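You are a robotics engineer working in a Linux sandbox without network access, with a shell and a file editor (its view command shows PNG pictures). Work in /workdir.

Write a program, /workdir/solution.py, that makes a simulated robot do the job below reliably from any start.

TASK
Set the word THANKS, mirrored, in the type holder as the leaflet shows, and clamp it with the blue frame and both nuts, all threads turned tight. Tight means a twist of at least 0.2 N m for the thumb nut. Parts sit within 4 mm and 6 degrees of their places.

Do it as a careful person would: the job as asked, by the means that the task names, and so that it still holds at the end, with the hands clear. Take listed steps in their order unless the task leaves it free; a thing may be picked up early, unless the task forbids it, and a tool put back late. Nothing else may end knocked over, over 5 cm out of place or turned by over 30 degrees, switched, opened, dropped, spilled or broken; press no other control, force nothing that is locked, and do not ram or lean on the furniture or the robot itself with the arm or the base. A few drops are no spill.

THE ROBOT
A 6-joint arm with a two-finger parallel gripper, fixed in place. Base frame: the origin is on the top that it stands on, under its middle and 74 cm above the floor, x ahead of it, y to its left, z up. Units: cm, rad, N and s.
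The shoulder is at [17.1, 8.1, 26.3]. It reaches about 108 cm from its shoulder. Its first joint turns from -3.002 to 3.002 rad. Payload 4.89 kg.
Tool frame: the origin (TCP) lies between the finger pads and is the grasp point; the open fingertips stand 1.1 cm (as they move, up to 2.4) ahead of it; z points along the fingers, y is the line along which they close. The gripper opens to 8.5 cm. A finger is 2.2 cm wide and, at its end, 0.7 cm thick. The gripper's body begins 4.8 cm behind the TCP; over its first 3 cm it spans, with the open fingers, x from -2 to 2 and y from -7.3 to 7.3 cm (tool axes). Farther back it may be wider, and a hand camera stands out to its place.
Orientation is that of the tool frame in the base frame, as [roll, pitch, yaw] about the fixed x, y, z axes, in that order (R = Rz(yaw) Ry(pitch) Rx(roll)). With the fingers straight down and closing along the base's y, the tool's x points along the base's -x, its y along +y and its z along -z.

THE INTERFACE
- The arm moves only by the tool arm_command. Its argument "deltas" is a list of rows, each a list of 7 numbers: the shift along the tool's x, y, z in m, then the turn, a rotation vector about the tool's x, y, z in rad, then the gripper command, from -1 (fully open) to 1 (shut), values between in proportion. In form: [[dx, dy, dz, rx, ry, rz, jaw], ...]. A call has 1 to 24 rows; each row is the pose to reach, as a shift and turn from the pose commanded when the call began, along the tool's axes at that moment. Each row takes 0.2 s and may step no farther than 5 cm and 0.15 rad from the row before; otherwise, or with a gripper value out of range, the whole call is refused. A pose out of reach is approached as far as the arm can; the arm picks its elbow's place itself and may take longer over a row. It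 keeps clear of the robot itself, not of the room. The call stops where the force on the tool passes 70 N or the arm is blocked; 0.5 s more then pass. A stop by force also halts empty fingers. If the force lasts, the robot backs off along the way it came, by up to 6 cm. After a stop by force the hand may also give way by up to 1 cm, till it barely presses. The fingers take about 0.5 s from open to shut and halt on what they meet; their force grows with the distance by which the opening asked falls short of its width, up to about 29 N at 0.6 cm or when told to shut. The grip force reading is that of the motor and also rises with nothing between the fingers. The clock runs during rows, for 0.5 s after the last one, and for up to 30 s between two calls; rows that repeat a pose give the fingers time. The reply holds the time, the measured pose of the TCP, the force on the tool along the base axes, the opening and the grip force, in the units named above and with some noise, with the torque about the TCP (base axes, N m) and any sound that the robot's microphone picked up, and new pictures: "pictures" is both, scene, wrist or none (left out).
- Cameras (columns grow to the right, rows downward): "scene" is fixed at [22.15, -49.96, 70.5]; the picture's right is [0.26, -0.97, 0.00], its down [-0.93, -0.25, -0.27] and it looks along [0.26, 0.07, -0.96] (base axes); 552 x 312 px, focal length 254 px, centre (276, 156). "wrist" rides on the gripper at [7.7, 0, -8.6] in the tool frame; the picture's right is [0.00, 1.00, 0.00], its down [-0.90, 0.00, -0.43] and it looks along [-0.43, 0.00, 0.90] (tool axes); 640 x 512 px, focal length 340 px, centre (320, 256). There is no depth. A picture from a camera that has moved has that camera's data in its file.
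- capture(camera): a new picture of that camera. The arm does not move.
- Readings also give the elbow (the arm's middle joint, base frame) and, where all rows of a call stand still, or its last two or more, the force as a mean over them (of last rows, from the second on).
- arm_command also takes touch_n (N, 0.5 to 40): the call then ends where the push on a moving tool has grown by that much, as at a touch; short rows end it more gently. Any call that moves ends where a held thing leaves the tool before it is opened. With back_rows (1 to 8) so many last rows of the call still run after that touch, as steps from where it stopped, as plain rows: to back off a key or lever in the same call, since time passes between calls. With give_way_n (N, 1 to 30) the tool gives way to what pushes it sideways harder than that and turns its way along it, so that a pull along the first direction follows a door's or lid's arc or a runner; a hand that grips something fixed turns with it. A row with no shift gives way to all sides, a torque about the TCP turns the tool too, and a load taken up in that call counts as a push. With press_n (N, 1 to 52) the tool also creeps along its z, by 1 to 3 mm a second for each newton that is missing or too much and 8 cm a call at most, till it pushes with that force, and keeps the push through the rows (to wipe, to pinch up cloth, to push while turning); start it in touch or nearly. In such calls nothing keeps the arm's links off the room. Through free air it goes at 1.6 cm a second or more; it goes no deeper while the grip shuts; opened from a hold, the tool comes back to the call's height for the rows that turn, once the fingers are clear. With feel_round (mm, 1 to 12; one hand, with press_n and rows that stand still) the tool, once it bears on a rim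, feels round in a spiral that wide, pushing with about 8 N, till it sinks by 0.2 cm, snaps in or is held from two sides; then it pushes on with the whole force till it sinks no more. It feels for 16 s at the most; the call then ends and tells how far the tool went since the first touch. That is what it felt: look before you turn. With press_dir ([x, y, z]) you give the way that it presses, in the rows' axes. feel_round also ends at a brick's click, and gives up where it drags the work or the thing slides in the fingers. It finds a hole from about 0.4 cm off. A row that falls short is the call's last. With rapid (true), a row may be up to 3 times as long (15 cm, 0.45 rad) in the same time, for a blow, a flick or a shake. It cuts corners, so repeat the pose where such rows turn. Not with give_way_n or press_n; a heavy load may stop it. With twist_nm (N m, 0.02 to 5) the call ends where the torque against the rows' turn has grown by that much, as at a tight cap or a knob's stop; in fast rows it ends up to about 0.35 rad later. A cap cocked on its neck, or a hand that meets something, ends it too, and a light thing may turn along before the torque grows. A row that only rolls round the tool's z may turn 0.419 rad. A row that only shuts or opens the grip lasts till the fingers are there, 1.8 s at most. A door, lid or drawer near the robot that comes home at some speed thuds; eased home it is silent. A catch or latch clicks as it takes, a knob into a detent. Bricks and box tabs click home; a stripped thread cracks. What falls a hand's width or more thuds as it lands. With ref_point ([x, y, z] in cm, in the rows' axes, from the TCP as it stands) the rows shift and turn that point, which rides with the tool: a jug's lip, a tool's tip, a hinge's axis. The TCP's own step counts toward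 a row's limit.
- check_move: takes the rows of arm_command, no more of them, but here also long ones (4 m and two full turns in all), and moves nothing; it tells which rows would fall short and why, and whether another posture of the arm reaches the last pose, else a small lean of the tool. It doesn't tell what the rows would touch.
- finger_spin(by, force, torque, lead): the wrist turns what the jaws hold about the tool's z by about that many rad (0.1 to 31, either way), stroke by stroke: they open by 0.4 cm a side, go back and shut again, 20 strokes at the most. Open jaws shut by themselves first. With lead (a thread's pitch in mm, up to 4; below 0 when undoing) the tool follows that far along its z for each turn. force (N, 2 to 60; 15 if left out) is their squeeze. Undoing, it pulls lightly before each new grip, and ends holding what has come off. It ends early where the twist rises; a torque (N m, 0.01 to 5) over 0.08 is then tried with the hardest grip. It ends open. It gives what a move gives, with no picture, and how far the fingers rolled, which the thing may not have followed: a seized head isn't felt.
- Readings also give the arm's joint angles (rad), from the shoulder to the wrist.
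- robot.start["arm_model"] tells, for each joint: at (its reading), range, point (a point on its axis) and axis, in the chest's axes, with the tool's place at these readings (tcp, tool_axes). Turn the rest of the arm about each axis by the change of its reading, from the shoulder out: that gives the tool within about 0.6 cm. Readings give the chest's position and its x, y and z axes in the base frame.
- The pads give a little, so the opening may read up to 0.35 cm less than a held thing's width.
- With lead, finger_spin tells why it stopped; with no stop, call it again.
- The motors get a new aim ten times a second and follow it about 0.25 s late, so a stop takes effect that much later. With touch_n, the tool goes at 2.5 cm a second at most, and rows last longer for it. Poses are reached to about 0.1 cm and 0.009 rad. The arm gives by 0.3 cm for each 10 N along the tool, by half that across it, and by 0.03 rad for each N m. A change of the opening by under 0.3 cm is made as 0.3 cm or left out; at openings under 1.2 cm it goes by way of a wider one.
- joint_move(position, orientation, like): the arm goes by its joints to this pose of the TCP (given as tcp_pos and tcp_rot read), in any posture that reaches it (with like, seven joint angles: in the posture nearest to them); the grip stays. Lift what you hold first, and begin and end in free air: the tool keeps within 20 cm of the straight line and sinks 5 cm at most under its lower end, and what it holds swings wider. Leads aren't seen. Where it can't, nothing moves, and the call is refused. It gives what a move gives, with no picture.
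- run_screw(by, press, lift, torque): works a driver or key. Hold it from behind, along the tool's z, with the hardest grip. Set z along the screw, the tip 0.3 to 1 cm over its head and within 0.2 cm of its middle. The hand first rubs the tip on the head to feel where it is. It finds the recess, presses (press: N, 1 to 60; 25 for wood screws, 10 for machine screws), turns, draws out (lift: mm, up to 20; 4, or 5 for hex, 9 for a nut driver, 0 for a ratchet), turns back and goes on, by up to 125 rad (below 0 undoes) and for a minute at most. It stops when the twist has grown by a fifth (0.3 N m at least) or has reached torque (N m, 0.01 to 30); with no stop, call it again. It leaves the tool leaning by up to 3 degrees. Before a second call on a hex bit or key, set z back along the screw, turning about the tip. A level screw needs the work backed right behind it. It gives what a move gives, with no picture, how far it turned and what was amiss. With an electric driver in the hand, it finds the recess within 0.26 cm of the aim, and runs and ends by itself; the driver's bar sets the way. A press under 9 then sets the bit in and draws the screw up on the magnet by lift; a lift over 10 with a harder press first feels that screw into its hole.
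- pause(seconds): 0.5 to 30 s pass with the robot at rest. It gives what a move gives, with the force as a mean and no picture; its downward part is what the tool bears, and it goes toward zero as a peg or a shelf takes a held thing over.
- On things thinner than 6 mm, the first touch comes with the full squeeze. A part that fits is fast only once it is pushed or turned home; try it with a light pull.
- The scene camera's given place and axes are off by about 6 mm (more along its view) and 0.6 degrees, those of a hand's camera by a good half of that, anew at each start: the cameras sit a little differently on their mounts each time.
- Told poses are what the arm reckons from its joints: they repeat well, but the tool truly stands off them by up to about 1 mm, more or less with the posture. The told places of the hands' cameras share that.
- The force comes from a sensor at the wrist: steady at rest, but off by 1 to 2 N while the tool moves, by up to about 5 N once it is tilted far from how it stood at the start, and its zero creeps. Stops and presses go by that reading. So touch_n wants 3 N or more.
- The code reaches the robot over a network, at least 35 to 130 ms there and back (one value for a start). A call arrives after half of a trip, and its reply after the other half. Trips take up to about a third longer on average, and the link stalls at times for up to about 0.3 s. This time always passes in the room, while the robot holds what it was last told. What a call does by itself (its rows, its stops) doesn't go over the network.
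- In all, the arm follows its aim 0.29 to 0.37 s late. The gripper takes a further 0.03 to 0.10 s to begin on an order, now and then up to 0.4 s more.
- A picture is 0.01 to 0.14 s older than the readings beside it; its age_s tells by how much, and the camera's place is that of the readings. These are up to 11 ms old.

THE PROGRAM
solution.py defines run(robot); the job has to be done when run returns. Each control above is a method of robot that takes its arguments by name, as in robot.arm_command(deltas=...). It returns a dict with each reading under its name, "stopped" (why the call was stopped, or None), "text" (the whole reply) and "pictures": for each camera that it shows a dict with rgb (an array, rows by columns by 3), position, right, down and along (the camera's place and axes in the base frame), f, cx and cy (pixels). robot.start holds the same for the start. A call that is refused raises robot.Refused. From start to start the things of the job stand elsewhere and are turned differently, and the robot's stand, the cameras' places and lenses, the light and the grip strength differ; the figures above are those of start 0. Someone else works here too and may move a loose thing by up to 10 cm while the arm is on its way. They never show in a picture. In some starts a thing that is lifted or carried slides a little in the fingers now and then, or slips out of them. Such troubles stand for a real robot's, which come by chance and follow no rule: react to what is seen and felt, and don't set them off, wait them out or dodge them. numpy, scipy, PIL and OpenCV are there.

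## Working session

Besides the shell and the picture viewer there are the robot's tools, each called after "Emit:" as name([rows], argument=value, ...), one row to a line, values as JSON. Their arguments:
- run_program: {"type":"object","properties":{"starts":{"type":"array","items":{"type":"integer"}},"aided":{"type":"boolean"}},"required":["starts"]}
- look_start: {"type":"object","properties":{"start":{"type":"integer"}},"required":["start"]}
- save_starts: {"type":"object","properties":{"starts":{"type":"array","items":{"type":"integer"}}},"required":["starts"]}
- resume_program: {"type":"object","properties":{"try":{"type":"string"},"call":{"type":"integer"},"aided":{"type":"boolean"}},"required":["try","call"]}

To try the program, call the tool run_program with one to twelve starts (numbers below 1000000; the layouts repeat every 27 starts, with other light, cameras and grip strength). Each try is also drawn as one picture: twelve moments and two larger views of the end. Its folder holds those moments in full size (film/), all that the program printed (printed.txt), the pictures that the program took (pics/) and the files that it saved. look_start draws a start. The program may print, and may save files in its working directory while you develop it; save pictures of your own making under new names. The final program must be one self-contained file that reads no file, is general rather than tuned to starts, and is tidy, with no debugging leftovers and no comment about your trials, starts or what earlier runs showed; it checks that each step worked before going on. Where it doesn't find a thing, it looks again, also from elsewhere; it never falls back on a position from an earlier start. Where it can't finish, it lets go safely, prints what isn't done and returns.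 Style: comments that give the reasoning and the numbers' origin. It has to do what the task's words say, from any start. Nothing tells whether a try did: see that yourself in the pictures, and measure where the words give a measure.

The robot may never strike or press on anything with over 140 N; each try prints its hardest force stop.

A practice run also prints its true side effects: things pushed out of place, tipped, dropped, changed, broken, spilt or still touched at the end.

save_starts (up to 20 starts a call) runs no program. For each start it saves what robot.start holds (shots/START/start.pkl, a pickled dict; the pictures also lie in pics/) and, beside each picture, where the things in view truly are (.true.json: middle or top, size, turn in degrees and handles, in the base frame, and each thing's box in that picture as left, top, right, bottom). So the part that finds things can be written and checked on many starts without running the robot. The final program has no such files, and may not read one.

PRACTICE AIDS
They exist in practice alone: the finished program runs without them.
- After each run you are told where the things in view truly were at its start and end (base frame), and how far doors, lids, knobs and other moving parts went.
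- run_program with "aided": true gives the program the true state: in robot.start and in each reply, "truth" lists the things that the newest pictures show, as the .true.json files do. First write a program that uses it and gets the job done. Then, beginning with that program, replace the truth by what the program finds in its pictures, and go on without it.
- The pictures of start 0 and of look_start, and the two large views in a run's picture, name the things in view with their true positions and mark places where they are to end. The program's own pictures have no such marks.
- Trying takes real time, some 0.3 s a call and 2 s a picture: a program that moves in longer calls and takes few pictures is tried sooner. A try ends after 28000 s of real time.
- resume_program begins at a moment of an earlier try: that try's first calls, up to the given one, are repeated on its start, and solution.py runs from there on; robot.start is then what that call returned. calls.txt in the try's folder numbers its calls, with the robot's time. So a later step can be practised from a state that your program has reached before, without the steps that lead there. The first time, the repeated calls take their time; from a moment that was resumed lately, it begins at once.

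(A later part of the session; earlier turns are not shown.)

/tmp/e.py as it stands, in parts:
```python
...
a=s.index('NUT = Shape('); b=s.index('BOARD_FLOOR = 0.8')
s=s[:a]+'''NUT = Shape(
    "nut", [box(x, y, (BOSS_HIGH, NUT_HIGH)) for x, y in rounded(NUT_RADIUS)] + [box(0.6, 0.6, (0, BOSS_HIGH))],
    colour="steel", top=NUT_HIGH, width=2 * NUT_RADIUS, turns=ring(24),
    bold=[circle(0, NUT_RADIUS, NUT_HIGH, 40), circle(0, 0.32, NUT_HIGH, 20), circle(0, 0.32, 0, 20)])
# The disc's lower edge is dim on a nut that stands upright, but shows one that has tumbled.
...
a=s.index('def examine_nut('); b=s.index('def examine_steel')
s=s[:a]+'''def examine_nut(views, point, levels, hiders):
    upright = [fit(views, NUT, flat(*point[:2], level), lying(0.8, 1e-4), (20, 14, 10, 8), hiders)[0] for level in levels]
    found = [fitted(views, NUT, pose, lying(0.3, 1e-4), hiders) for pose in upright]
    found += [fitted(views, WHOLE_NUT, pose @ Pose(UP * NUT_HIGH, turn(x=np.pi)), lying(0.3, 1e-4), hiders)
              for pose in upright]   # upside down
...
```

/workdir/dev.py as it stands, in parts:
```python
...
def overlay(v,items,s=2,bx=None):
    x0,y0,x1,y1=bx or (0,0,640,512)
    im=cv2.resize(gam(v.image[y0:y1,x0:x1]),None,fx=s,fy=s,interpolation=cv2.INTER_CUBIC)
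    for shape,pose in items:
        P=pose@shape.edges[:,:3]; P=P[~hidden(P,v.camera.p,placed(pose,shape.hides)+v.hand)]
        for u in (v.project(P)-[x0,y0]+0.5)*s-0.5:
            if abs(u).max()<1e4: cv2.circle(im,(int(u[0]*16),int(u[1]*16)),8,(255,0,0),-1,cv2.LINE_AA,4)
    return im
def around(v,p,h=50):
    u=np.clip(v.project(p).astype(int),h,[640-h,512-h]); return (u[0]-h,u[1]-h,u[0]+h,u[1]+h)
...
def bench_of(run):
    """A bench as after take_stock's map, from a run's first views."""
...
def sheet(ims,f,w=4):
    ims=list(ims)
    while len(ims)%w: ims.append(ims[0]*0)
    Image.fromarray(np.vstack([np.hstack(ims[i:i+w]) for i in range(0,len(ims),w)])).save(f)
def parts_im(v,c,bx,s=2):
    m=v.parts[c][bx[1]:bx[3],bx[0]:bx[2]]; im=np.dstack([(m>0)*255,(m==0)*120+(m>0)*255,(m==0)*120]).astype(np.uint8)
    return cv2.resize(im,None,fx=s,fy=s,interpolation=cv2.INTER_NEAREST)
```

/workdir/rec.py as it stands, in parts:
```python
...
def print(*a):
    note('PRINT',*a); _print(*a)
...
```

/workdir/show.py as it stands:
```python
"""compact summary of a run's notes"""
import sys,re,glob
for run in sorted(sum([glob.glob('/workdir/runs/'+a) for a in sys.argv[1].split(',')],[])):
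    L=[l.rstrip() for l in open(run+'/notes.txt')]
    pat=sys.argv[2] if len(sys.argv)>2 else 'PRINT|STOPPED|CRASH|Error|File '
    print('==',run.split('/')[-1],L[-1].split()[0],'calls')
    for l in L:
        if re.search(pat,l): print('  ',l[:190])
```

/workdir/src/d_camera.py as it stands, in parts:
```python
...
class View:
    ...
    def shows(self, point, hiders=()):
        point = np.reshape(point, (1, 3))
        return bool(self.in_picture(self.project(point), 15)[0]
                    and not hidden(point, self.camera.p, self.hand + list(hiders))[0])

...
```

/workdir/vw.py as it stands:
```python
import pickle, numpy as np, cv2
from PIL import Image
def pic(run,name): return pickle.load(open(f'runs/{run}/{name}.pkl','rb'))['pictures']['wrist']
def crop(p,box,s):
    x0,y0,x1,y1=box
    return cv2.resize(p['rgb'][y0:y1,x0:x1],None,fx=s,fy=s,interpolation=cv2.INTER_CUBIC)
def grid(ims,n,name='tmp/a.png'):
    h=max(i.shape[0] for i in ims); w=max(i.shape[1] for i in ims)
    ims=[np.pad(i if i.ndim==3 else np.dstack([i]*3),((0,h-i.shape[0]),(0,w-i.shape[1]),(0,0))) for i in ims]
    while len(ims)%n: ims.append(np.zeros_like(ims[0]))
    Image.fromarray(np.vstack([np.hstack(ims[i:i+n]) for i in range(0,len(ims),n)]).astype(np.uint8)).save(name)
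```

Emit:
run_program(starts=[124,125,126,127,128,129,130,131,132,133,134,135])

```text
start 124: the program ran to its end; ended at 1204 s after 521 calls; force stops 0; side effects: none; picture: runs/031_start124/film.png
truly, at the start (base frame, cm): type holder middle [25.8, -49.6, 1.6], turned -5.0 degrees; brass letter s middle [40.7, -66.2, 1.3], turned -165.0 degrees; brass letter k middle [42.7, -44.8, 1.3], turned -100.0 degrees; brass letter n middle [44.7, -75.1, 1.3], turned -108.0 degrees; brass letter a middle [35.8, -65.5, 1.3], turned 8.0 degrees; brass letter h middle [44.0, -80.8, 1.3], turned -30.0 degrees; brass letter t middle [12.3, -84.4, 1.3], turned -27.0 degrees; steel spacer middle [39.2, -73.3, 1.9], turned 174.0 degrees; clamp frame middle [38.2, -31.3, 1.5], turned 172.0 degrees; thumb nut middle [25.5, -14.9, 0.7], turned -48.0 degrees; thumb nut middle [45.3, -19.4, 0.7], turned -94.0 degrees; leaflet middle [-4.2, -54.3, 13.3], turned 85.0 degrees; brass letter l middle [24.1, -80.5, 2.1], turned 90.0 degrees; type board middle [30.5, -80.5, 0.6], turned 90.0 degrees
truly, at the end (base frame, cm): type holder middle [25.8, -49.3, 1.6], turned -5.0 degrees; brass letter s middle [19.6, -54.0, 2.0], turned -5.0 degrees; brass letter k middle [21.4, -54.2, 2.0], turned -5.0 degrees; brass letter n middle [23.4, -54.4, 2.0], turned 175.0 degrees; brass letter a middle [25.5, -54.5, 2.0], turned -5.0 degrees; brass letter h middle [27.5, -54.7, 2.0], turned -5.0 degrees; brass letter t middle [29.5, -54.9, 2.0], turned -5.0 degrees; steel spacer middle [31.0, -55.1, 1.8], turned -5.0 degrees; clamp frame middle [25.3, -54.6, 1.7], turned -5.0 degrees; thumb nut middle [14.9, -53.6, 2.6], turned 97.0 degrees; thumb nut middle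 [35.7, -55.5, 2.6], turned -82.0 degrees; frame rest middle [38.2, -31.3, 0.6], turned 172.0 degrees; leaflet middle [-4.2, -54.3, 13.3], turned 85.0 degrees; brass letter l middle [24.1, -80.5, 2.1], turned 90.0 degrees; type board middle [30.5, -80.5, 0.6], turned 90.0 degrees; brass letter e middle [36.9, -80.5, 2.1], turned 90.0 degrees
THANKS is set and clamped, and both nuts are tight.

start 125: the program ran to its end; ended at 1810 s after 744 calls; force stops 0; side effects: none; picture: runs/031_start125/film.png
truly, at the start (base frame, cm): type holder middle [18.0, -53.2, 1.6], turned -87.0 degrees; brass letter s middle [12.9, -75.8, 1.3], turned -46.0 degrees; brass letter k middle [30.2, -44.4, 1.3], turned -94.0 degrees; brass letter n middle [41.9, -88.4, 1.3], turned 85.0 degrees; brass letter a middle [18.3, -89.5, 2.1], turned -78.0 degrees; brass letter h middle [43.1, -78.8, 1.3], turned 33.0 degrees; brass letter t middle [34.1, -67.1, 1.3], turned 151.0 degrees; steel spacer middle [2.6, -86.3, 1.1], turned -43.0 degrees; clamp frame middle [29.8, -31.0, 1.5], turned 164.0 degrees; thumb nut middle [19.3, -19.3, 0.7], turned 0.0 degrees; thumb nut middle [30.5, -51.0, 0.7], turned -94.0 degrees; frame rest middle [29.8, -31.0, 0.6], turned 164.0 degrees
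truly, at the end (base frame, cm): type holder middle [18.0, -53.2, 1.6], turned -87.0 degrees; brass letter s middle [12.5, -47.8, 2.1], turned -88.0 degrees; brass letter k middle [12.5, -49.5, 2.1], turned -88.0 degrees; brass letter n middle [12.6, -51.5, 2.1], turned -88.0 degrees; brass letter a middle [12.8, -53.6, 2.1], turned -88.0 degrees; brass letter h middle [12.9, -55.7, 2.1], turned 92.0 degrees; brass letter t middle [13.0, -57.6, 2.1], turned -88.0 degrees; steel spacer middle [2.6, -86.3, 1.1], turned -43.0 degrees; clamp frame middle [29.8, -31.0, 1.5], turned 164.0 degrees; thumb nut middle [19.3, -19.3, 0.7], turned 0.0 degrees; thumb nut middle [30.5, -51.0, 0.7], turned -94.0 degrees; leaflet middle [-5.6, -46.0, 13.3], turned 100.0 degrees; frame rest middle [29.8, -31.0, 0.6], turned 164.0 degrees; brass letter l middle [19.1, -80.5, 2.1], turned 90.0 degrees; type board middle [25.5, -80.5, 0.6], turned 90.0 degrees; brass letter e middle [31.9, -80.5, 2.1], turned 90.0 degrees
Trying again: the A slipped out of the fingers.
Trying again: the fingers stand out beside the T.
Stopped, because the spacer was not found.  Not done: setting the spacer, laying the frame on, screwing on the nut by the S, screwing on the nut by the spacer, tightening the nuts.

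start 126: the program ran to its end; ended at 1226 s after 561 calls; force stops 0; side effects: none; picture: runs/031_start126/film.png
truly, at the start (base frame, cm): type holder middle [21.9, -52.8, 1.6], turned 100.0 degrees; brass letter s middle [40.6, -62.1, 1.3], turned 117.0 degrees; brass letter k middle [36.9, -71.3, 2.1], turned 178.0 degrees; brass letter n middle [22.6, -69.4, 1.7], turned 7.0 degrees; brass letter a middle [15.2, -87.2, 1.3], turned -96.0 degrees; brass letter h middle [45.8, -78.7, 1.3], turned 121.0 degrees; brass letter t middle [35.8, -48.1, 1.3], turned 56.0 degrees; steel spacer middle [40.3, -57.7, 1.1], turned -121.0 degrees; clamp frame middle [37.9, -32.3, 1.5], turned 171.0 degrees; thumb nut middle [20.9, -19.2, 0.7], turned 50.0 degrees; thumb nut middle [30.7, -22.3, 0.7], turned -119.0 degrees; leaflet middle [-2.8, -50.6, 13.3], turned 93.0 degrees
truly, at the end (base frame, cm): type holder middle [22.0, -52.7, 1.6], turned 100.0 degrees; brass letter s middle [28.2, -57.3, 2.0], turned 100.0 degrees; brass letter k middle [27.8, -55.6, 2.0], turned 100.0 degrees; brass letter n middle [27.5, -53.6, 2.0], turned 100.0 degrees; brass letter a middle [27.1, -51.5, 2.0], turned 100.0 degrees; brass letter h middle [26.8, -49.5, 2.0], turned 100.0 degrees; brass letter t middle [26.5, -47.6, 2.0], turned 100.0 degrees; steel spacer middle [26.2, -46.1, 1.8], turned 100.0 degrees; clamp frame middle [27.2, -51.7, 1.7], turned 100.0 degrees; thumb nut middle [25.4, -41.5, 2.6], turned -107.0 degrees; thumb nut middle [29.0, -62.0, 2.6], turned -18.0 degrees; frame rest middle [37.9, -32.3, 0.6], turned 171.0 degrees; leaflet middle [-2.8, -50.6, 13.3], turned 93.0 degrees; brass letter e middle [36.1, -80.0, 2.1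], turned 90.0 degrees; type board middle [29.7, -80.0, 0.6], turned 90.0 degrees; brass letter l middle [23.3, -80.0, 2.1], turned 90.0 degrees
THANKS is set and clamped, and both nuts are tight.

start 127: the program ran to its end; ended at 1428 s after 637 calls; force stops 0; side effects: none; picture: runs/031_start127/film.png
truly, at the start (base frame, cm): type holder middle [23.9, -57.0, 1.6], turned 180.0 degrees; brass letter s middle [20.2, -88.4, 2.1], turned 88.0 degrees; brass letter k middle [34.0, -87.9, 2.1], turned -106.0 degrees; brass letter n middle [27.4, -88.4, 2.1], turned 138.0 degrees; brass letter a middle [43.7, -54.1, 1.3], turned -73.0 degrees; brass letter h middle [44.0, -74.7, 1.3], turned -75.0 degrees; brass letter t middle [42.1, -68.5, 1.3], turned -135.0 degrees; steel spacer middle [46.4, -60.7, 1.1], turned 168.0 degrees; clamp frame middle [34.4, -35.3, 1.5], turned -163.0 degrees; thumb nut middle [47.1, -48.0, 0.7], turned 15.0 degrees; thumb nut middle [24.6, -20.5, 0.7], turned 25.0 degrees; frame rest middle [34.4, -35.3, 0.6], turned -163.0 degrees; leaflet middle [-2.9, -68.3, 13.3], turned 98.0 degrees
truly, at the end (base frame, cm): type holder middle [24.0, -56.7, 1.6], turned 180.0 degrees; brass letter s middle [29.7, -51.4, 2.0], turned 180.0 degrees; brass letter k middle [27.9, -51.4, 2.0], turned 180.0 degrees; brass letter n middle [25.9, -51.4, 2.0], turned 0.0 degrees; brass letter a middle [23.8, -51.4, 2.0], turned 180.0 degrees; brass letter h middle [21.7, -51.4, 2.0], turned 0.0 degrees; brass letter t middle [19.8, -51.4, 2.0], turned 180.0 degrees; steel spacer middle [18.3, -51.3, 1.8], turned 180.0 degrees; clamp frame middle [24.0, -51.4, 1.7], turned 0.0 degrees; thumb nut middle [34.4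, -51.5, 2.6], turned 90.0 degrees; thumb nut middle [13.6, -51.3, 2.6], turned -124.0 degrees; frame rest middle [34.4, -35.3, 0.6], turned -163.0 degrees; brass letter e middle [31.5, -79.4, 2.1], turned 108.0 degrees; type board middle [25.4, -81.4, 0.6], turned 108.0 degrees; leaflet middle [-2.9, -68.3, 13.3], turned 98.0 degrees; brass letter l middle [19.4, -83.4, 2.1], turned 108.0 degrees
Trying again: the nut slipped out of the fingers.
Trying again: the nut is no longer where it was seen.
Trying again: the nut slipped out of the fingers.
THANKS is set and clamped, and both nuts are tight.

start 128: the program ran to its end; ended at 1284 s after 563 calls; force stops 0; side effects: none; picture: runs/031_start128/film.png
truly, at the start (base frame, cm): type holder middle [26.9, -63.5, 1.6], turned 103.0 degrees; brass letter s middle [36.8, -86.4, 2.1], turned -162.0 degrees; brass letter k middle [30.4, -87.4, 2.1], turned 20.0 degrees; brass letter n middle [44.6, -74.1, 1.3], turned 24.0 degrees; brass letter a middle [49.7, -80.1, 1.3], turned -93.0 degrees; brass letter h middle [49.6, -92.4, 1.3], turned 79.0 degrees; brass letter t middle [50.2, -61.1, 1.3], turned 46.0 degrees; steel spacer middle [41.4, -83.6, 1.9], turned -128.0 degrees; clamp frame middle [40.6, -40.3, 1.5], turned 159.0 degrees; thumb nut middle [42.1, -28.5, 0.7], turned 15.0 degrees; thumb nut middle [47.9, -67.0, 0.7], turned 141.0 degrees; leaflet middle [0.0, -57.7, 13.3], turned 88.0 degrees
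truly, at the end (base frame, cm): type holder middle [26.9, -63.1, 1.6], turned 103.0 degrees; brass letter s middle [33.3, -67.4, 2.0], turned 102.0 degrees; brass letter k middle [32.9, -65.7, 2.0], turned 102.0 degrees; brass letter n middle [32.5, -63.7, 2.0], turned 103.0 degrees; brass letter a middle [32.0, -61.7, 2.0], turned 103.0 degrees; brass letter h middle [31.5, -59.7, 2.0], turned 103.0 degrees; brass letter t middle [31.1, -57.8, 2.0], turned 103.0 degrees; steel spacer middle [30.8, -56.3, 1.8], turned 103.0 degrees; clamp frame middle [32.1, -61.8, 1.7], turned 103.0 degrees; thumb nut middle [29.7, -51.8, 2.6], turned 102.0 degrees; thumb nut middle [34.3, -72.1, 2.6], turned 171.0 degrees; frame rest middle [40.6, -40.3, 0.6], turned 159.0 degrees; leaflet middle [0.0, -57.7, 13.3], turned 88.0 degrees; brass letter e middle [41.0, -91.0, 2.1], turned 94.0 degrees; type board middle [34.7, -91.4, 0.6], turned 94.0 degrees; brass letter l middle [28.3, -91.8, 2.1], turned 94.0 degrees
Trying again: the frame slipped out of the fingers.
Trying again: the frame could not be gripped.
Trying again: the frame slipped out of the fingers.
THANKS is set and clamped, and both nuts are tight.

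start 129: the program ran to its end; ended at 1488 s after 670 calls; force stops 0; side effects: none; picture: runs/031_start129/film.png
truly, at the start (base frame, cm): type holder middle [21.7, -55.3, 1.6], turned 88.0 degrees; brass letter s middle [47.8, -73.4, 1.3], turned -59.0 degrees; brass letter k middle [39.1, -60.1, 1.3], turned -61.0 degrees; brass letter n middle [45.1, -63.0, 1.3], turned -109.0 degrees; brass letter a middle [34.7, -92.9, 1.3], turned -54.0 degrees; brass letter h middle [27.4, -71.7, 2.1], turned -98.0 degrees; brass letter t middle [39.7, -51.3, 1.3], turned 54.0 degrees; steel spacer middle [29.6, -81.3, 1.9], turned -29.0 degrees; clamp frame middle [32.8, -32.6, 1.5], turned -170.0 degrees; thumb nut middle [36.8, -45.0, 0.7], turned -51.0 degrees; thumb nut middle [33.8, -20.9, 0.7], turned 86.0 degrees; frame rest middle [32.8, -32.6, 0.6], turned -170.0 degrees; nesting box lid middle [26.5, -1.0, 0.7], turned 92.0 degrees
truly, at the end (base frame, cm): type holder middle [21.6, -55.3, 1.6], turned 89.0 degrees; brass letter s middle [26.8, -61.1, 2.0], turned -91.0 degrees; brass letter k middle [26.8, -59.4, 2.0], turned 89.0 degrees; brass letter n middle [26.8, -57.3, 2.0], turned 89.0 degrees; brass letter a middle [26.9, -55.2, 2.0], turned 89.0 degrees; brass letter h middle [26.9, -53.2, 2.0], turned -91.0 degrees; brass letter t middle [27.0, -51.2, 2.0], turned 89.0 degrees; steel spacer middle [27.0, -49.7, 1.8], turned -91.0 degrees; clamp frame middle [26.9, -55.4, 1.7], turned -92.0 degrees; thumb nut middle [27.1, -45.0, 2.6], turned 38.0 degrees; thumb nut middle [26.6, -65.8, 2.6], turned 108.0 degrees; frame rest middle [32.8, -32.6, 0.6], turned -170.0 degrees; brass letter l middle [24.1, -80.5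, 2.1], turned 90.0 degrees; brass letter e middle [36.9, -80.5, 2.1], turned 90.0 degrees; type board middle [30.5, -80.5, 0.6], turned 90.0 degrees; leaflet middle [-4.2, -66.4, 13.3], turned 88.0 degrees
Trying again: the S is no longer where it was seen.
Trying again: the fingers stand out beside the K.
Trying again: the K slipped out of the fingers.
Trying again: the A slipped out of the fingers.
THANKS is set and clamped, and both nuts are tight.

start 130: the program ran to its end; ended at 1276 s after 566 calls; force stops 0; side effects: none; picture: runs/031_start130/film.png
truly, at the start (base frame, cm): type holder middle [27.3, -48.2, 1.6], turned 104.0 degrees; brass letter s middle [27.1, -84.6, 2.1], turned 138.0 degrees; brass letter k middle [43.4, -42.3, 1.3], turned -55.0 degrees; brass letter n middle [22.2, -68.3, 1.3], turned 76.0 degrees; brass letter a middle [43.3, -64.8, 1.7], turned 157.0 degrees; brass letter h middle [38.6, -87.7, 1.3], turned 14.0 degrees; brass letter t middle [45.1, -57.9, 1.3], turned 7.0 degrees; steel spacer middle [51.1, -77.9, 1.1], turned -66.0 degrees; clamp frame middle [33.9, -25.6, 1.5], turned -177.0 degrees; thumb nut middle [47.6, -17.4, 0.7], turned -19.0 degrees; thumb nut middle [50.5, -41.9, 0.7], turned 78.0 degrees; nesting box lid middle [31.5, 4.0, 0.7], turned 92.0 degrees; frame rest middle [33.9, -25.6, 0.6], turned -177.0 degrees; nesting box lid middle [39.0, 18.5, 0.7], turned 94.0 degrees
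truly, at the end (base frame, cm): type holder middle [27.3, -48.1, 1.6], turned 104.0 degrees; brass letter s middle [33.8, -52.3, 2.0], turned -76.0 degrees; brass letter k middle [33.4, -50.6, 2.0], turned 104.0 degrees; brass letter n middle [32.9, -48.6, 2.0], turned 104.0 degrees; brass letter a middle [32.3, -46.5, 2.0], turned 104.0 degrees; brass letter h middle [31.8, -44.5, 2.0], turned -76.0 degrees; brass letter t middle [31.4, -42.7, 2.0], turned 104.0 degrees; steel spacer middle [31.0, -41.2, 1.8], turned -76.0 degrees; clamp frame middle [32.4, -46.7, 1.7], turned -76.0 degrees; thumb nut middle [34.9, -56.9, 2.6], turned -26.0 degrees; thumb nut middle [29.8, -36.7, 2.6], turned -97.0 degrees; frame rest middle [33.9, -25.6, 0.6], turned -177.0 degrees; leaflet middle [2.6, -52.3, 13.3], turned 93.0 degrees; brass letter e middle [41.9, -75.5, 2.1], turned 90.0 degrees; brass letter l middle [29.1, -75.5, 2.1], turned 90.0 degrees; type board middle [35.5, -75.5, 0.6], turned 90.0 degrees
THANKS is set and clamped, and both nuts are tight.

start 131: the program ran to its end; ended at 1458 s after 633 calls; force stops 0; side effects: none; picture: runs/031_start131/film.png
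truly, at the start (base frame, cm): type holder middle [20.9, -65.8, 1.6], turned 81.0 degrees; brass letter s middle [34.7, -66.4, 1.3], turned 90.0 degrees; brass letter k middle [46.3, -55.2, 1.3], turned -6.0 degrees; brass letter n middle [45.8, -91.1, 1.3], turned -79.0 degrees; brass letter a middle [39.4, -60.6, 1.3], turned 129.0 degrees; brass letter h middle [18.5, -89.5, 1.3], turned -89.0 degrees; brass letter t middle [44.8, -80.2, 1.3], turned 158.0 degrees; steel spacer middle [27.4, -97.7, 1.9], turned -168.0 degrees; clamp frame middle [33.6, -41.7, 1.5], turned 153.0 degrees; thumb nut middle [3.3, -41.0, 0.7], turned -86.0 degrees; thumb nut middle [47.6, -61.1, 0.7], turned 127.0 degrees; frame rest middle [33.6, -41.7, 0.6], turned 153.0 degrees; leaflet middle [-3.4, -72.1, 13.3], turned 88.0 degrees
truly, at the end (base frame, cm): type holder middle [21.0, -65.7, 1.6], turned 81.0 degrees; brass letter s middle [25.4, -72.1, 2.0], turned 81.0 degrees; brass letter k middle [25.6, -70.4, 2.0], turned 81.0 degrees; brass letter n middle [25.9, -68.3, 2.0], turned -99.0 degrees; brass letter a middle [26.3, -66.3, 2.0], turned 81.0 degrees; brass letter h middle [26.6, -64.2, 2.0], turned -99.0 degrees; brass letter t middle [26.9, -62.3, 2.0], turned 81.0 degrees; steel spacer middle [27.1, -60.8, 1.8], turned -99.0 degrees; clamp frame middle [26.3, -66.4, 1.7], turned 81.0 degrees; thumb nut middle [24.6, -76.8, 2.6], turned -65.0 degrees; thumb nut middle [27.8, -56.2, 2.6], turned -143.0 degrees; frame rest middle [33.6, -41.7, 0.6], turned 153.0 degrees; brass letter l middle [24.1, -90.5, 2.1], turned 90.0 degrees; brass letter e middle [36.9, -90.5, 2.1], turned 90.0 degrees; type board middle [30.5, -90.5, 0.6], turned 90.0 degrees; leaflet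 middle [-3.4, -72.1, 13.3], turned 88.0 degrees
Trying again: the S is no longer where it was seen.
Trying again: the nut slipped out of the fingers.
Trying again: the nut slipped out of the fingers.
THANKS is set and clamped, and both nuts are tight.

start 132: the program ran to its end; ended at 1178 s after 524 calls; force stops 0; side effects: none; picture: runs/031_start132/film.png
truly, at the start (base frame, cm): type holder middle [29.4, -48.9, 1.6], turned 108.0 degrees; brass letter s middle [52.7, -84.8, 1.3], turned 140.0 degrees; brass letter k middle [42.5, -82.3, 2.1], turned 174.0 degrees; brass letter n middle [50.5, -64.5, 1.3], turned -147.0 degrees; brass letter a middle [43.2, -69.2, 2.1], turned 116.0 degrees; brass letter h middle [44.5, -60.1, 1.3], turned 25.0 degrees; brass letter t middle [47.0, -51.2, 1.3], turned 35.0 degrees; steel spacer middle [21.8, -73.6, 1.1], turned 3.0 degrees; clamp frame middle [33.1, -27.3, 1.5], turned 176.0 degrees; thumb nut middle [37.2, -17.2, 0.7], turned 53.0 degrees; thumb nut middle [41.8, -10.5, 0.7], turned -158.0 degrees; leaflet middle [2.3, -51.6, 13.3], turned 81.0 degrees; frame rest middle [33.1, -27.3, 0.6], turned 176.0 degrees; brass letter l middle [29.1, -75.5, 2.1], turned 90.0 degrees
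truly, at the end (base frame, cm): type holder middle [29.4, -48.5, 1.6], turned 109.0 degrees; brass letter s middle [36.3, -52.2, 2.0], turned 109.0 degrees; brass letter k middle [35.7, -50.5, 2.0], turned 109.0 degrees; brass letter n middle [35.0, -48.6, 2.0], turned 109.0 degrees; brass letter a middle [34.3, -46.6, 2.0], turned 109.0 degrees; brass letter h middle [33.7, -44.6, 2.0], turned 109.0 degrees; brass letter t middle [33.1, -42.8, 2.0], turned 109.0 degrees; steel spacer middle [32.6, -41.3, 1.8], turned 108.0 degrees; clamp frame middle [34.4, -46.7, 1.7], turned 109.0 degrees; thumb nut middle [31.1, -36.9, 2.6], turned 121.0 degrees; thumb nut middle [37.7, -56.6, 2.6], turned -83.0 degrees; frame rest middle [33.0, -27.3, 0.6], turned 176.0 degrees; leaflet middle [2.3, -51.6, 13.3], turned 81.0 degrees; brass letter l middle [29.1, -75.5, 2.1], turned 90.0 degrees; brass letter e middle [41.9, -75.5, 2.1], turned 90.0 degrees; type board middle [35.5, -75.5, 0.6], turned 90.0 degrees
Trying again: the spacer could not be gripped.
THANKS is set and clamped, and both nuts are tight.

start 133: the program ran to its end; ended at 1233 s after 553 calls; force stops 0; side effects: none; picture: runs/031_start133/film.png
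truly, at the start (base frame, cm): type holder middle [33.2, -49.5, 1.6], turned -2.0 degrees; clamp frame middle [36.5, -29.3, 1.5], turned -159.0 degrees; frame rest middle [36.5, -29.3, 0.6], turned -159.0 degrees; nesting box lid middle [31.5, -1.0, 0.7], turned 92.0 degrees
truly, at the end (base frame, cm): type holder middle [33.3, -49.3, 1.6], turned -1.0 degrees; brass letter s middle [27.5, -54.5, 2.0], turned 179.0 degrees; brass letter k middle [29.2, -54.5, 2.0], turned -1.0 degrees; brass letter n middle [31.3, -54.6, 2.0], turned 179.0 degrees; brass letter a middle [33.4, -54.6, 2.0], turned -1.0 degrees; brass letter h middle [35.4, -54.6, 2.0], turned 179.0 degrees; brass letter t middle [37.4, -54.7, 2.0], turned -1.0 degrees; steel spacer middle [38.9, -54.8, 1.8], turned 179.0 degrees; clamp frame middle [33.2, -54.6, 1.7], turned 179.0 degrees; thumb nut middle [43.5, -54.8, 2.6], turned 29.0 degrees; thumb nut middle [22.7, -54.3, 2.6], turned -83.0 degrees; frame rest middle [36.5, -29.3, 0.6], turned -159.0 degrees; brass letter e middle [41.9, -80.5, 2.1], turned 90.0 degrees; type board middle [35.5, -80.5, 0.6], turned 90.0 degrees; leaflet middle [2.3, -61.5, 13.3], turned 96.0 degrees
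Trying again: the fingers stand out beside the K.
THANKS is set and clamped, and both nuts are tight.

start 134: the program ran to its end; ended at 1116 s after 500 calls; force stops 0; side effects: none; picture: runs/031_start134/film.png
truly, at the start (base frame, cm): type holder middle [25.3, -47.3, 1.6], turned -165.0 degrees; brass letter s middle [22.8, -61.6, 1.3], turned 67.0 degrees; brass letter k middle [45.7, -80.9, 1.3], turned -107.0 degrees; brass letter n middle [43.3, -54.3, 1.3], turned -55.0 degrees; brass letter a middle [43.4, -62.3, 1.3], turned 100.0 degrees; brass letter h middle [22.2, -87.6, 1.3], turned -36.0 degrees; brass letter t middle [15.6, -77.3, 1.3], turned 176.0 degrees; steel spacer middle [12.9, -72.2, 1.1], turned 169.0 degrees; clamp frame middle [20.1, -26.4, 1.5], turned 148.0 degrees; thumb nut middle [46.4, -16.6, 0.7], turned 176.0 degrees; thumb nut middle [41.3, -30.5, 0.7], turned 138.0 degrees; brass letter l middle [24.1, -75.5, 2.1], turned 90.0 degrees; brass letter e middle [36.9, -75.5, 2.1], turned 90.0 degrees; type board middle [30.5, -75.5, 0.6], turned 90.0 degrees; leaflet middle [-4.2, -48.6, 13.3], turned 91.0 degrees; frame rest middle [20.1, -26.4, 0.6], turned 148.0 degrees
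truly, at the end (base frame, cm): type holder middle [25.2, -46.9, 1.6], turned -165.0 degrees; brass letter s middle [29.4, -40.5, 2.0], turned -166.0 degrees; brass letter k middle [27.7, -40.8, 2.0], turned -166.0 degrees; brass letter n middle [25.7, -41.4, 2.0], turned 14.0 degrees; brass letter a middle [23.7, -41.9, 2.0], turned -166.0 degrees; brass letter h middle [21.7, -42.4, 2.0], turned 14.0 degrees; brass letter t middle [19.8, -42.9, 2.0], turned -166.0 degrees; steel spacer middle [18.3, -43.3, 1.8], turned -166.0 degrees; clamp frame middle [23.8, -41.8, 1.7], turned 14.0 degrees; thumb nut middle [34.0, -39.3, 2.6], turned 16.0 degrees; thumb nut middle [13.8, -44.5, 2.6], turned -9.0 degrees; frame rest middle [20.1, -26.4, 0.6], turned 148.0 degrees; leaflet middle [-4.2, -48.6, 13.3], turned 91.0 degrees; brass letter l middle [24.1, -75.5, 2.1], turned 90.0 degrees; type board middle [30.5, -75.5, 0.6], turned 90.0 degrees; brass letter e middle [36.9, -75.5, 2.1], turned 90.0 degrees
THANKS is set and clamped, and both nuts are tight.

start 135: the program ran to its end; ended at 1289 s after 561 calls; force stops 0; side effects: none; picture: runs/031_start135/film.png
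truly, at the start (base frame, cm): type holder middle [26.6, -53.4, 1.6], turned 2.0 degrees; brass letter s middle [36.6, -87.8, 2.1], turned 123.0 degrees; brass letter k middle [45.0, -65.2, 1.3], turned 54.0 degrees; brass letter n middle [30.7, -72.2, 2.1], turned -7.0 degrees; brass letter a middle [46.2, -89.1, 1.3], turned 59.0 degrees; brass letter h middle [22.5, -67.4, 1.3], turned -72.0 degrees; brass letter t middle [25.1, -76.3, 2.1], turned 27.0 degrees; steel spacer middle [15.1, -66.8, 1.1], turned -110.0 degrees; clamp frame middle [29.3, -36.4, 1.5], turned 170.0 degrees; thumb nut middle [38.1, -25.2, 0.7], turned -1.0 degrees; thumb nut middle [47.0, -45.9, 0.7], turned 129.0 degrees; leaflet middle [0.0, -57.9, 13.3], turned 96.0 degrees; brass letter l middle [24.1, -80.5, 2.1], turned 90.0 degrees; frame rest middle [29.3, -36.4, 0.6], turned 170.0 degrees; type board middle [30.5, -80.5, 0.6], turned 90.0 degrees; brass letter e middle [36.9, -80.5, 2.1], turned 90.0 degrees
truly, at the end (base frame, cm): type holder middle [26.5, -53.1, 1.6], turned 3.0 degrees; brass letter s middle [21.1, -58.6, 2.0], turned 3.0 degrees; brass letter k middle [22.8, -58.5, 2.0], turned 3.0 degrees; brass letter n middle [24.9, -58.4, 2.0], turned -177.0 degrees; brass letter a middle [27.0, -58.3, 2.0], turned 3.0 degrees; brass letter h middle [29.0, -58.2, 2.0], turned -177.0 degrees; brass letter t middle [31.0, -58.1, 2.0], turned 3.0 degrees; steel spacer middle [32.5, -58.0, 1.8], turned -178.0 degrees; clamp frame middle [26.8, -58.3, 1.7], turned 2.0 degrees; thumb nut middle [16.4, -58.8, 2.6], turned -2.0 degrees; thumb nut middle [37.2, -57.8, 2.6], turned 57.0 degrees; frame rest middle [29.3, -36.4, 0.6], turned 170.0 degrees; leaflet middle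 [0.0, -57.9, 13.3], turned 96.0 degrees; brass letter l middle [24.1, -80.5, 2.1], turned 90.0 degrees; brass letter e middle [36.9, -80.5, 2.1], turned 90.0 degrees; type board middle [30.5, -80.5, 0.6], turned 90.0 degrees
Trying again: the T is no longer where it was seen.
THANKS is set and clamped, and both nuts are tight.
```

```bash
cd /workdir; python3 show.py '031_start125' '.' | head -12 | cut -c1-150; python3 show.py '031_start125' '.' | sed -n '/STEP setting the spacer/,$p' | cut -c1-110; cat > tmp/h2.py <<'EOF'
import sys; sys.path.insert(0,'/workdir')
from dev import *
b=bench_of('031_start125'); print(b.table)
for s in b.spots:
    if s.colour=='steel': print(round(s.rank,3),s.point.round(1),end='; ')
p=np.array([2.6,-86.3,1.1]); ims=[]
for v in b.views:
    if v.shows(p):
        bx=around(v,p,60); ims+= [overlay(v,[],3,bx),parts_im(v,'steel',bx,3)]
sheet(ims,'tmp/a.png',4)
EOF
python3 tmp/h2.py
```

```text
== 031_start125 740 calls
   0 STEP finding the parts 0.0
   16 find leaflet 0.97 0.51 (4.3,-44.1,-0.00 y100 t0)
   16 find board 0.9 0.43 (25.8,-80.1,-0.00 y-0 t0)
   16 find holder 0.92 0.44 (13.4,-53.5,-0.00 y-88 t0)
   16 find frame 0.7 0.25 (30.5,-30.9,1.20 y163 t0)
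   16 survey (13.4,-53.5,-0.00 y-88 t0) (30.5,-30.9,1.20 y163 t0) (4.3,-44.1,-0.00 y100 t0) (25.8,-80.1,-0.00 y-0 t0)
   24 calibrated [-0.02 0.37 -0.59 -0.12 0.07 -0.32] [0.78 0.78 0.78 0.80] (12.7,-53.5,0.00 y-87 t0)
   24 find leaflet 0.96 0.48 (3.5,-44.4,0.00 y100 t0)
   24 find board 0.9 0.77 (25.4,-80.4,-0.00 y-0 t0)
   24 STEP setting the S 55.1
   33 examined brass 0.61 L@(19.0,-80.5,0.80 y92 t0) m0.69
   402 STEP setting the spacer 810.6
   409 examined steel 1.02 nut@(30.4,-51.0,-0.00 y-48 t0) m0.79
   424 examined steel 0.97 spacer@(-24.4,-71.6,1.50 y179 t97) m0.48
   439 examined steel 0.94 nut@(19.2,-19.3,-0.00 y5 t0) m0.68
   453 examined steel 0.92 nut@(-19.6,-73.3,0.17 y-180 t12) m0.13
   464 examined steel 0.91 spacer@(2.6,-86.4,-0.00 y137 t0) m0.60
   477 examined steel 0.68 nut@(-19.4,-68.6,1.34 y90 t90) m0.12
   490 examined steel 0.63 nut@(-22.6,-66.9,1.83 y-38 t156) m0.16
   500 examined steel 0.5 nut@(2.2,-76.6,1.34 y-95 t98) m0.18
   512 examined steel 0.36 nut@(11.9,-48.1,3.25 y-30 t17) m0.35
   524 examined steel 0.35 nut@(22.6,-6.3,1.35 y-113 t178) m0.29
   540 examined steel 0.31 nut@(5.8,-66.4,1.35 y-89 t88) m0.25
   554 find leaflet 0.96 0.54 (3.9,-46.7,0.00 y100 t0)
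   554 find board 0.94 0.73 (25.4,-80.4,-0.00 y0 t0)
   554 find holder 0.84 0.66 (12.8,-53.4,0.00 y-88 t0)
   564 examined steel 0.75 spacer@(2.6,-86.3,-0.00 y137 t0) m0.60
   577 examined steel 0.34 nut@(13.4,-60.1,1.94 y-84 t74) m0.59
   592 examined steel 0.34 nut@(21.3,-25.1,1.98 y-106 t102) m0.35
   602 examined steel 0.28 nut@(21.9,-4.8,1.44 y123 t83) m0.22
   614 examined steel 0.28 nut@(18.9,-31.4,1.56 y73 t107) m0.31
   620 examined steel 0.19 nut@(40.3,-30.8,2.37 y-105 t98) m0.41
   626 examined steel 0.1 nut@(23.4,4.4,1.58 y-120 t110) m0.31
   632 examined steel 0.09 spacer@(29.8,8.0,2.18 y94 t104) m0.41
   647 find leaflet 0.97 0.42 (3.9,-46.0,0.00 y100 t0)
   647 find board 0.96 0.92 (25.4,-80.4,-0.00 y0 t0)
   647 find holder 0.85 0.66 (12.8,-53.4,0.00 y-88 t0)
   659 examined steel 0.78 spacer@(2.6,-86.3,-0.00 y136 t0) m0.58
   669 examined steel 0.49 nut@(13.1,-58.7,0.90 y92 t75) m0.52
   681 examined steel 0.34 nut@(22.6,-6.3,1.30 y-27 t180) m0.32
   689 examined steel 0.18 nut@(20.0,-30.3,1.83 y-110 t116) m0.46
   695 examined steel 0.18 nut@(40.1,-30.7,1.06 y73 t72) m0.39
   703 examined steel 0.16 nut@(21.3,-27.2,1.30 y-113 t180) m0.40
   715 examined steel 0.14 nut@(20.5,12.7,1.53 y5 t114) m0.49
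   724 examined steel 0.13 nut@(34.8,-88.3,2.43 y-1 t96) m0.19
   730 examined steel 0.13 nut@(38.6,-36.8,2.33 y73 t108) m0.44
   740 examined steel 0.09 nut@(27.2,7.4,1.30 y-1 t180) m0.52
   740 PRINT Stopped, because the spacer was not found.  Not done: setting the spacer, laying the frame on, sc
[[-22.4 -94. ]
 [ 46.4  17.6]]
1.024 [ 30.4 -51.2   1.4]; 0.936 [ 19.2 -19.2   1.4]; 0.771 [  2.8 -85.6   1.4]; 0.359 [ 11.6 -47.6   1.4]; 0.346 [22.4 -6.   2.8]; 0.272 [ 43.2 -79.6   1.4]; 0.198 [ 34.4 -67.2   2.8]; 0.197 [ 32.  -81.2   1.4]; 0.186 [ 40.4 -33.2   2.8]; 0.166 [20.8 13.6  1.4]; 0.159 [ 20.8 -26.    1.4]; 0.155 [-13.2 -23.6   2.8]; 0.14 [ -6.8 -23.2   1.4]; 0.139 [ 12.  -59.6   1.4]; 0.137 [ 36.  -76.4   1.4]; 0.122 [ 35.6 -89.2   1.4]; 0.09 [22.   2.4  2.8]; 0.083 [29.6  6.   1.4]; 0.065 [20.4 -1.6  1.4]; 0.016 [26.  10.   1.4]; 
```

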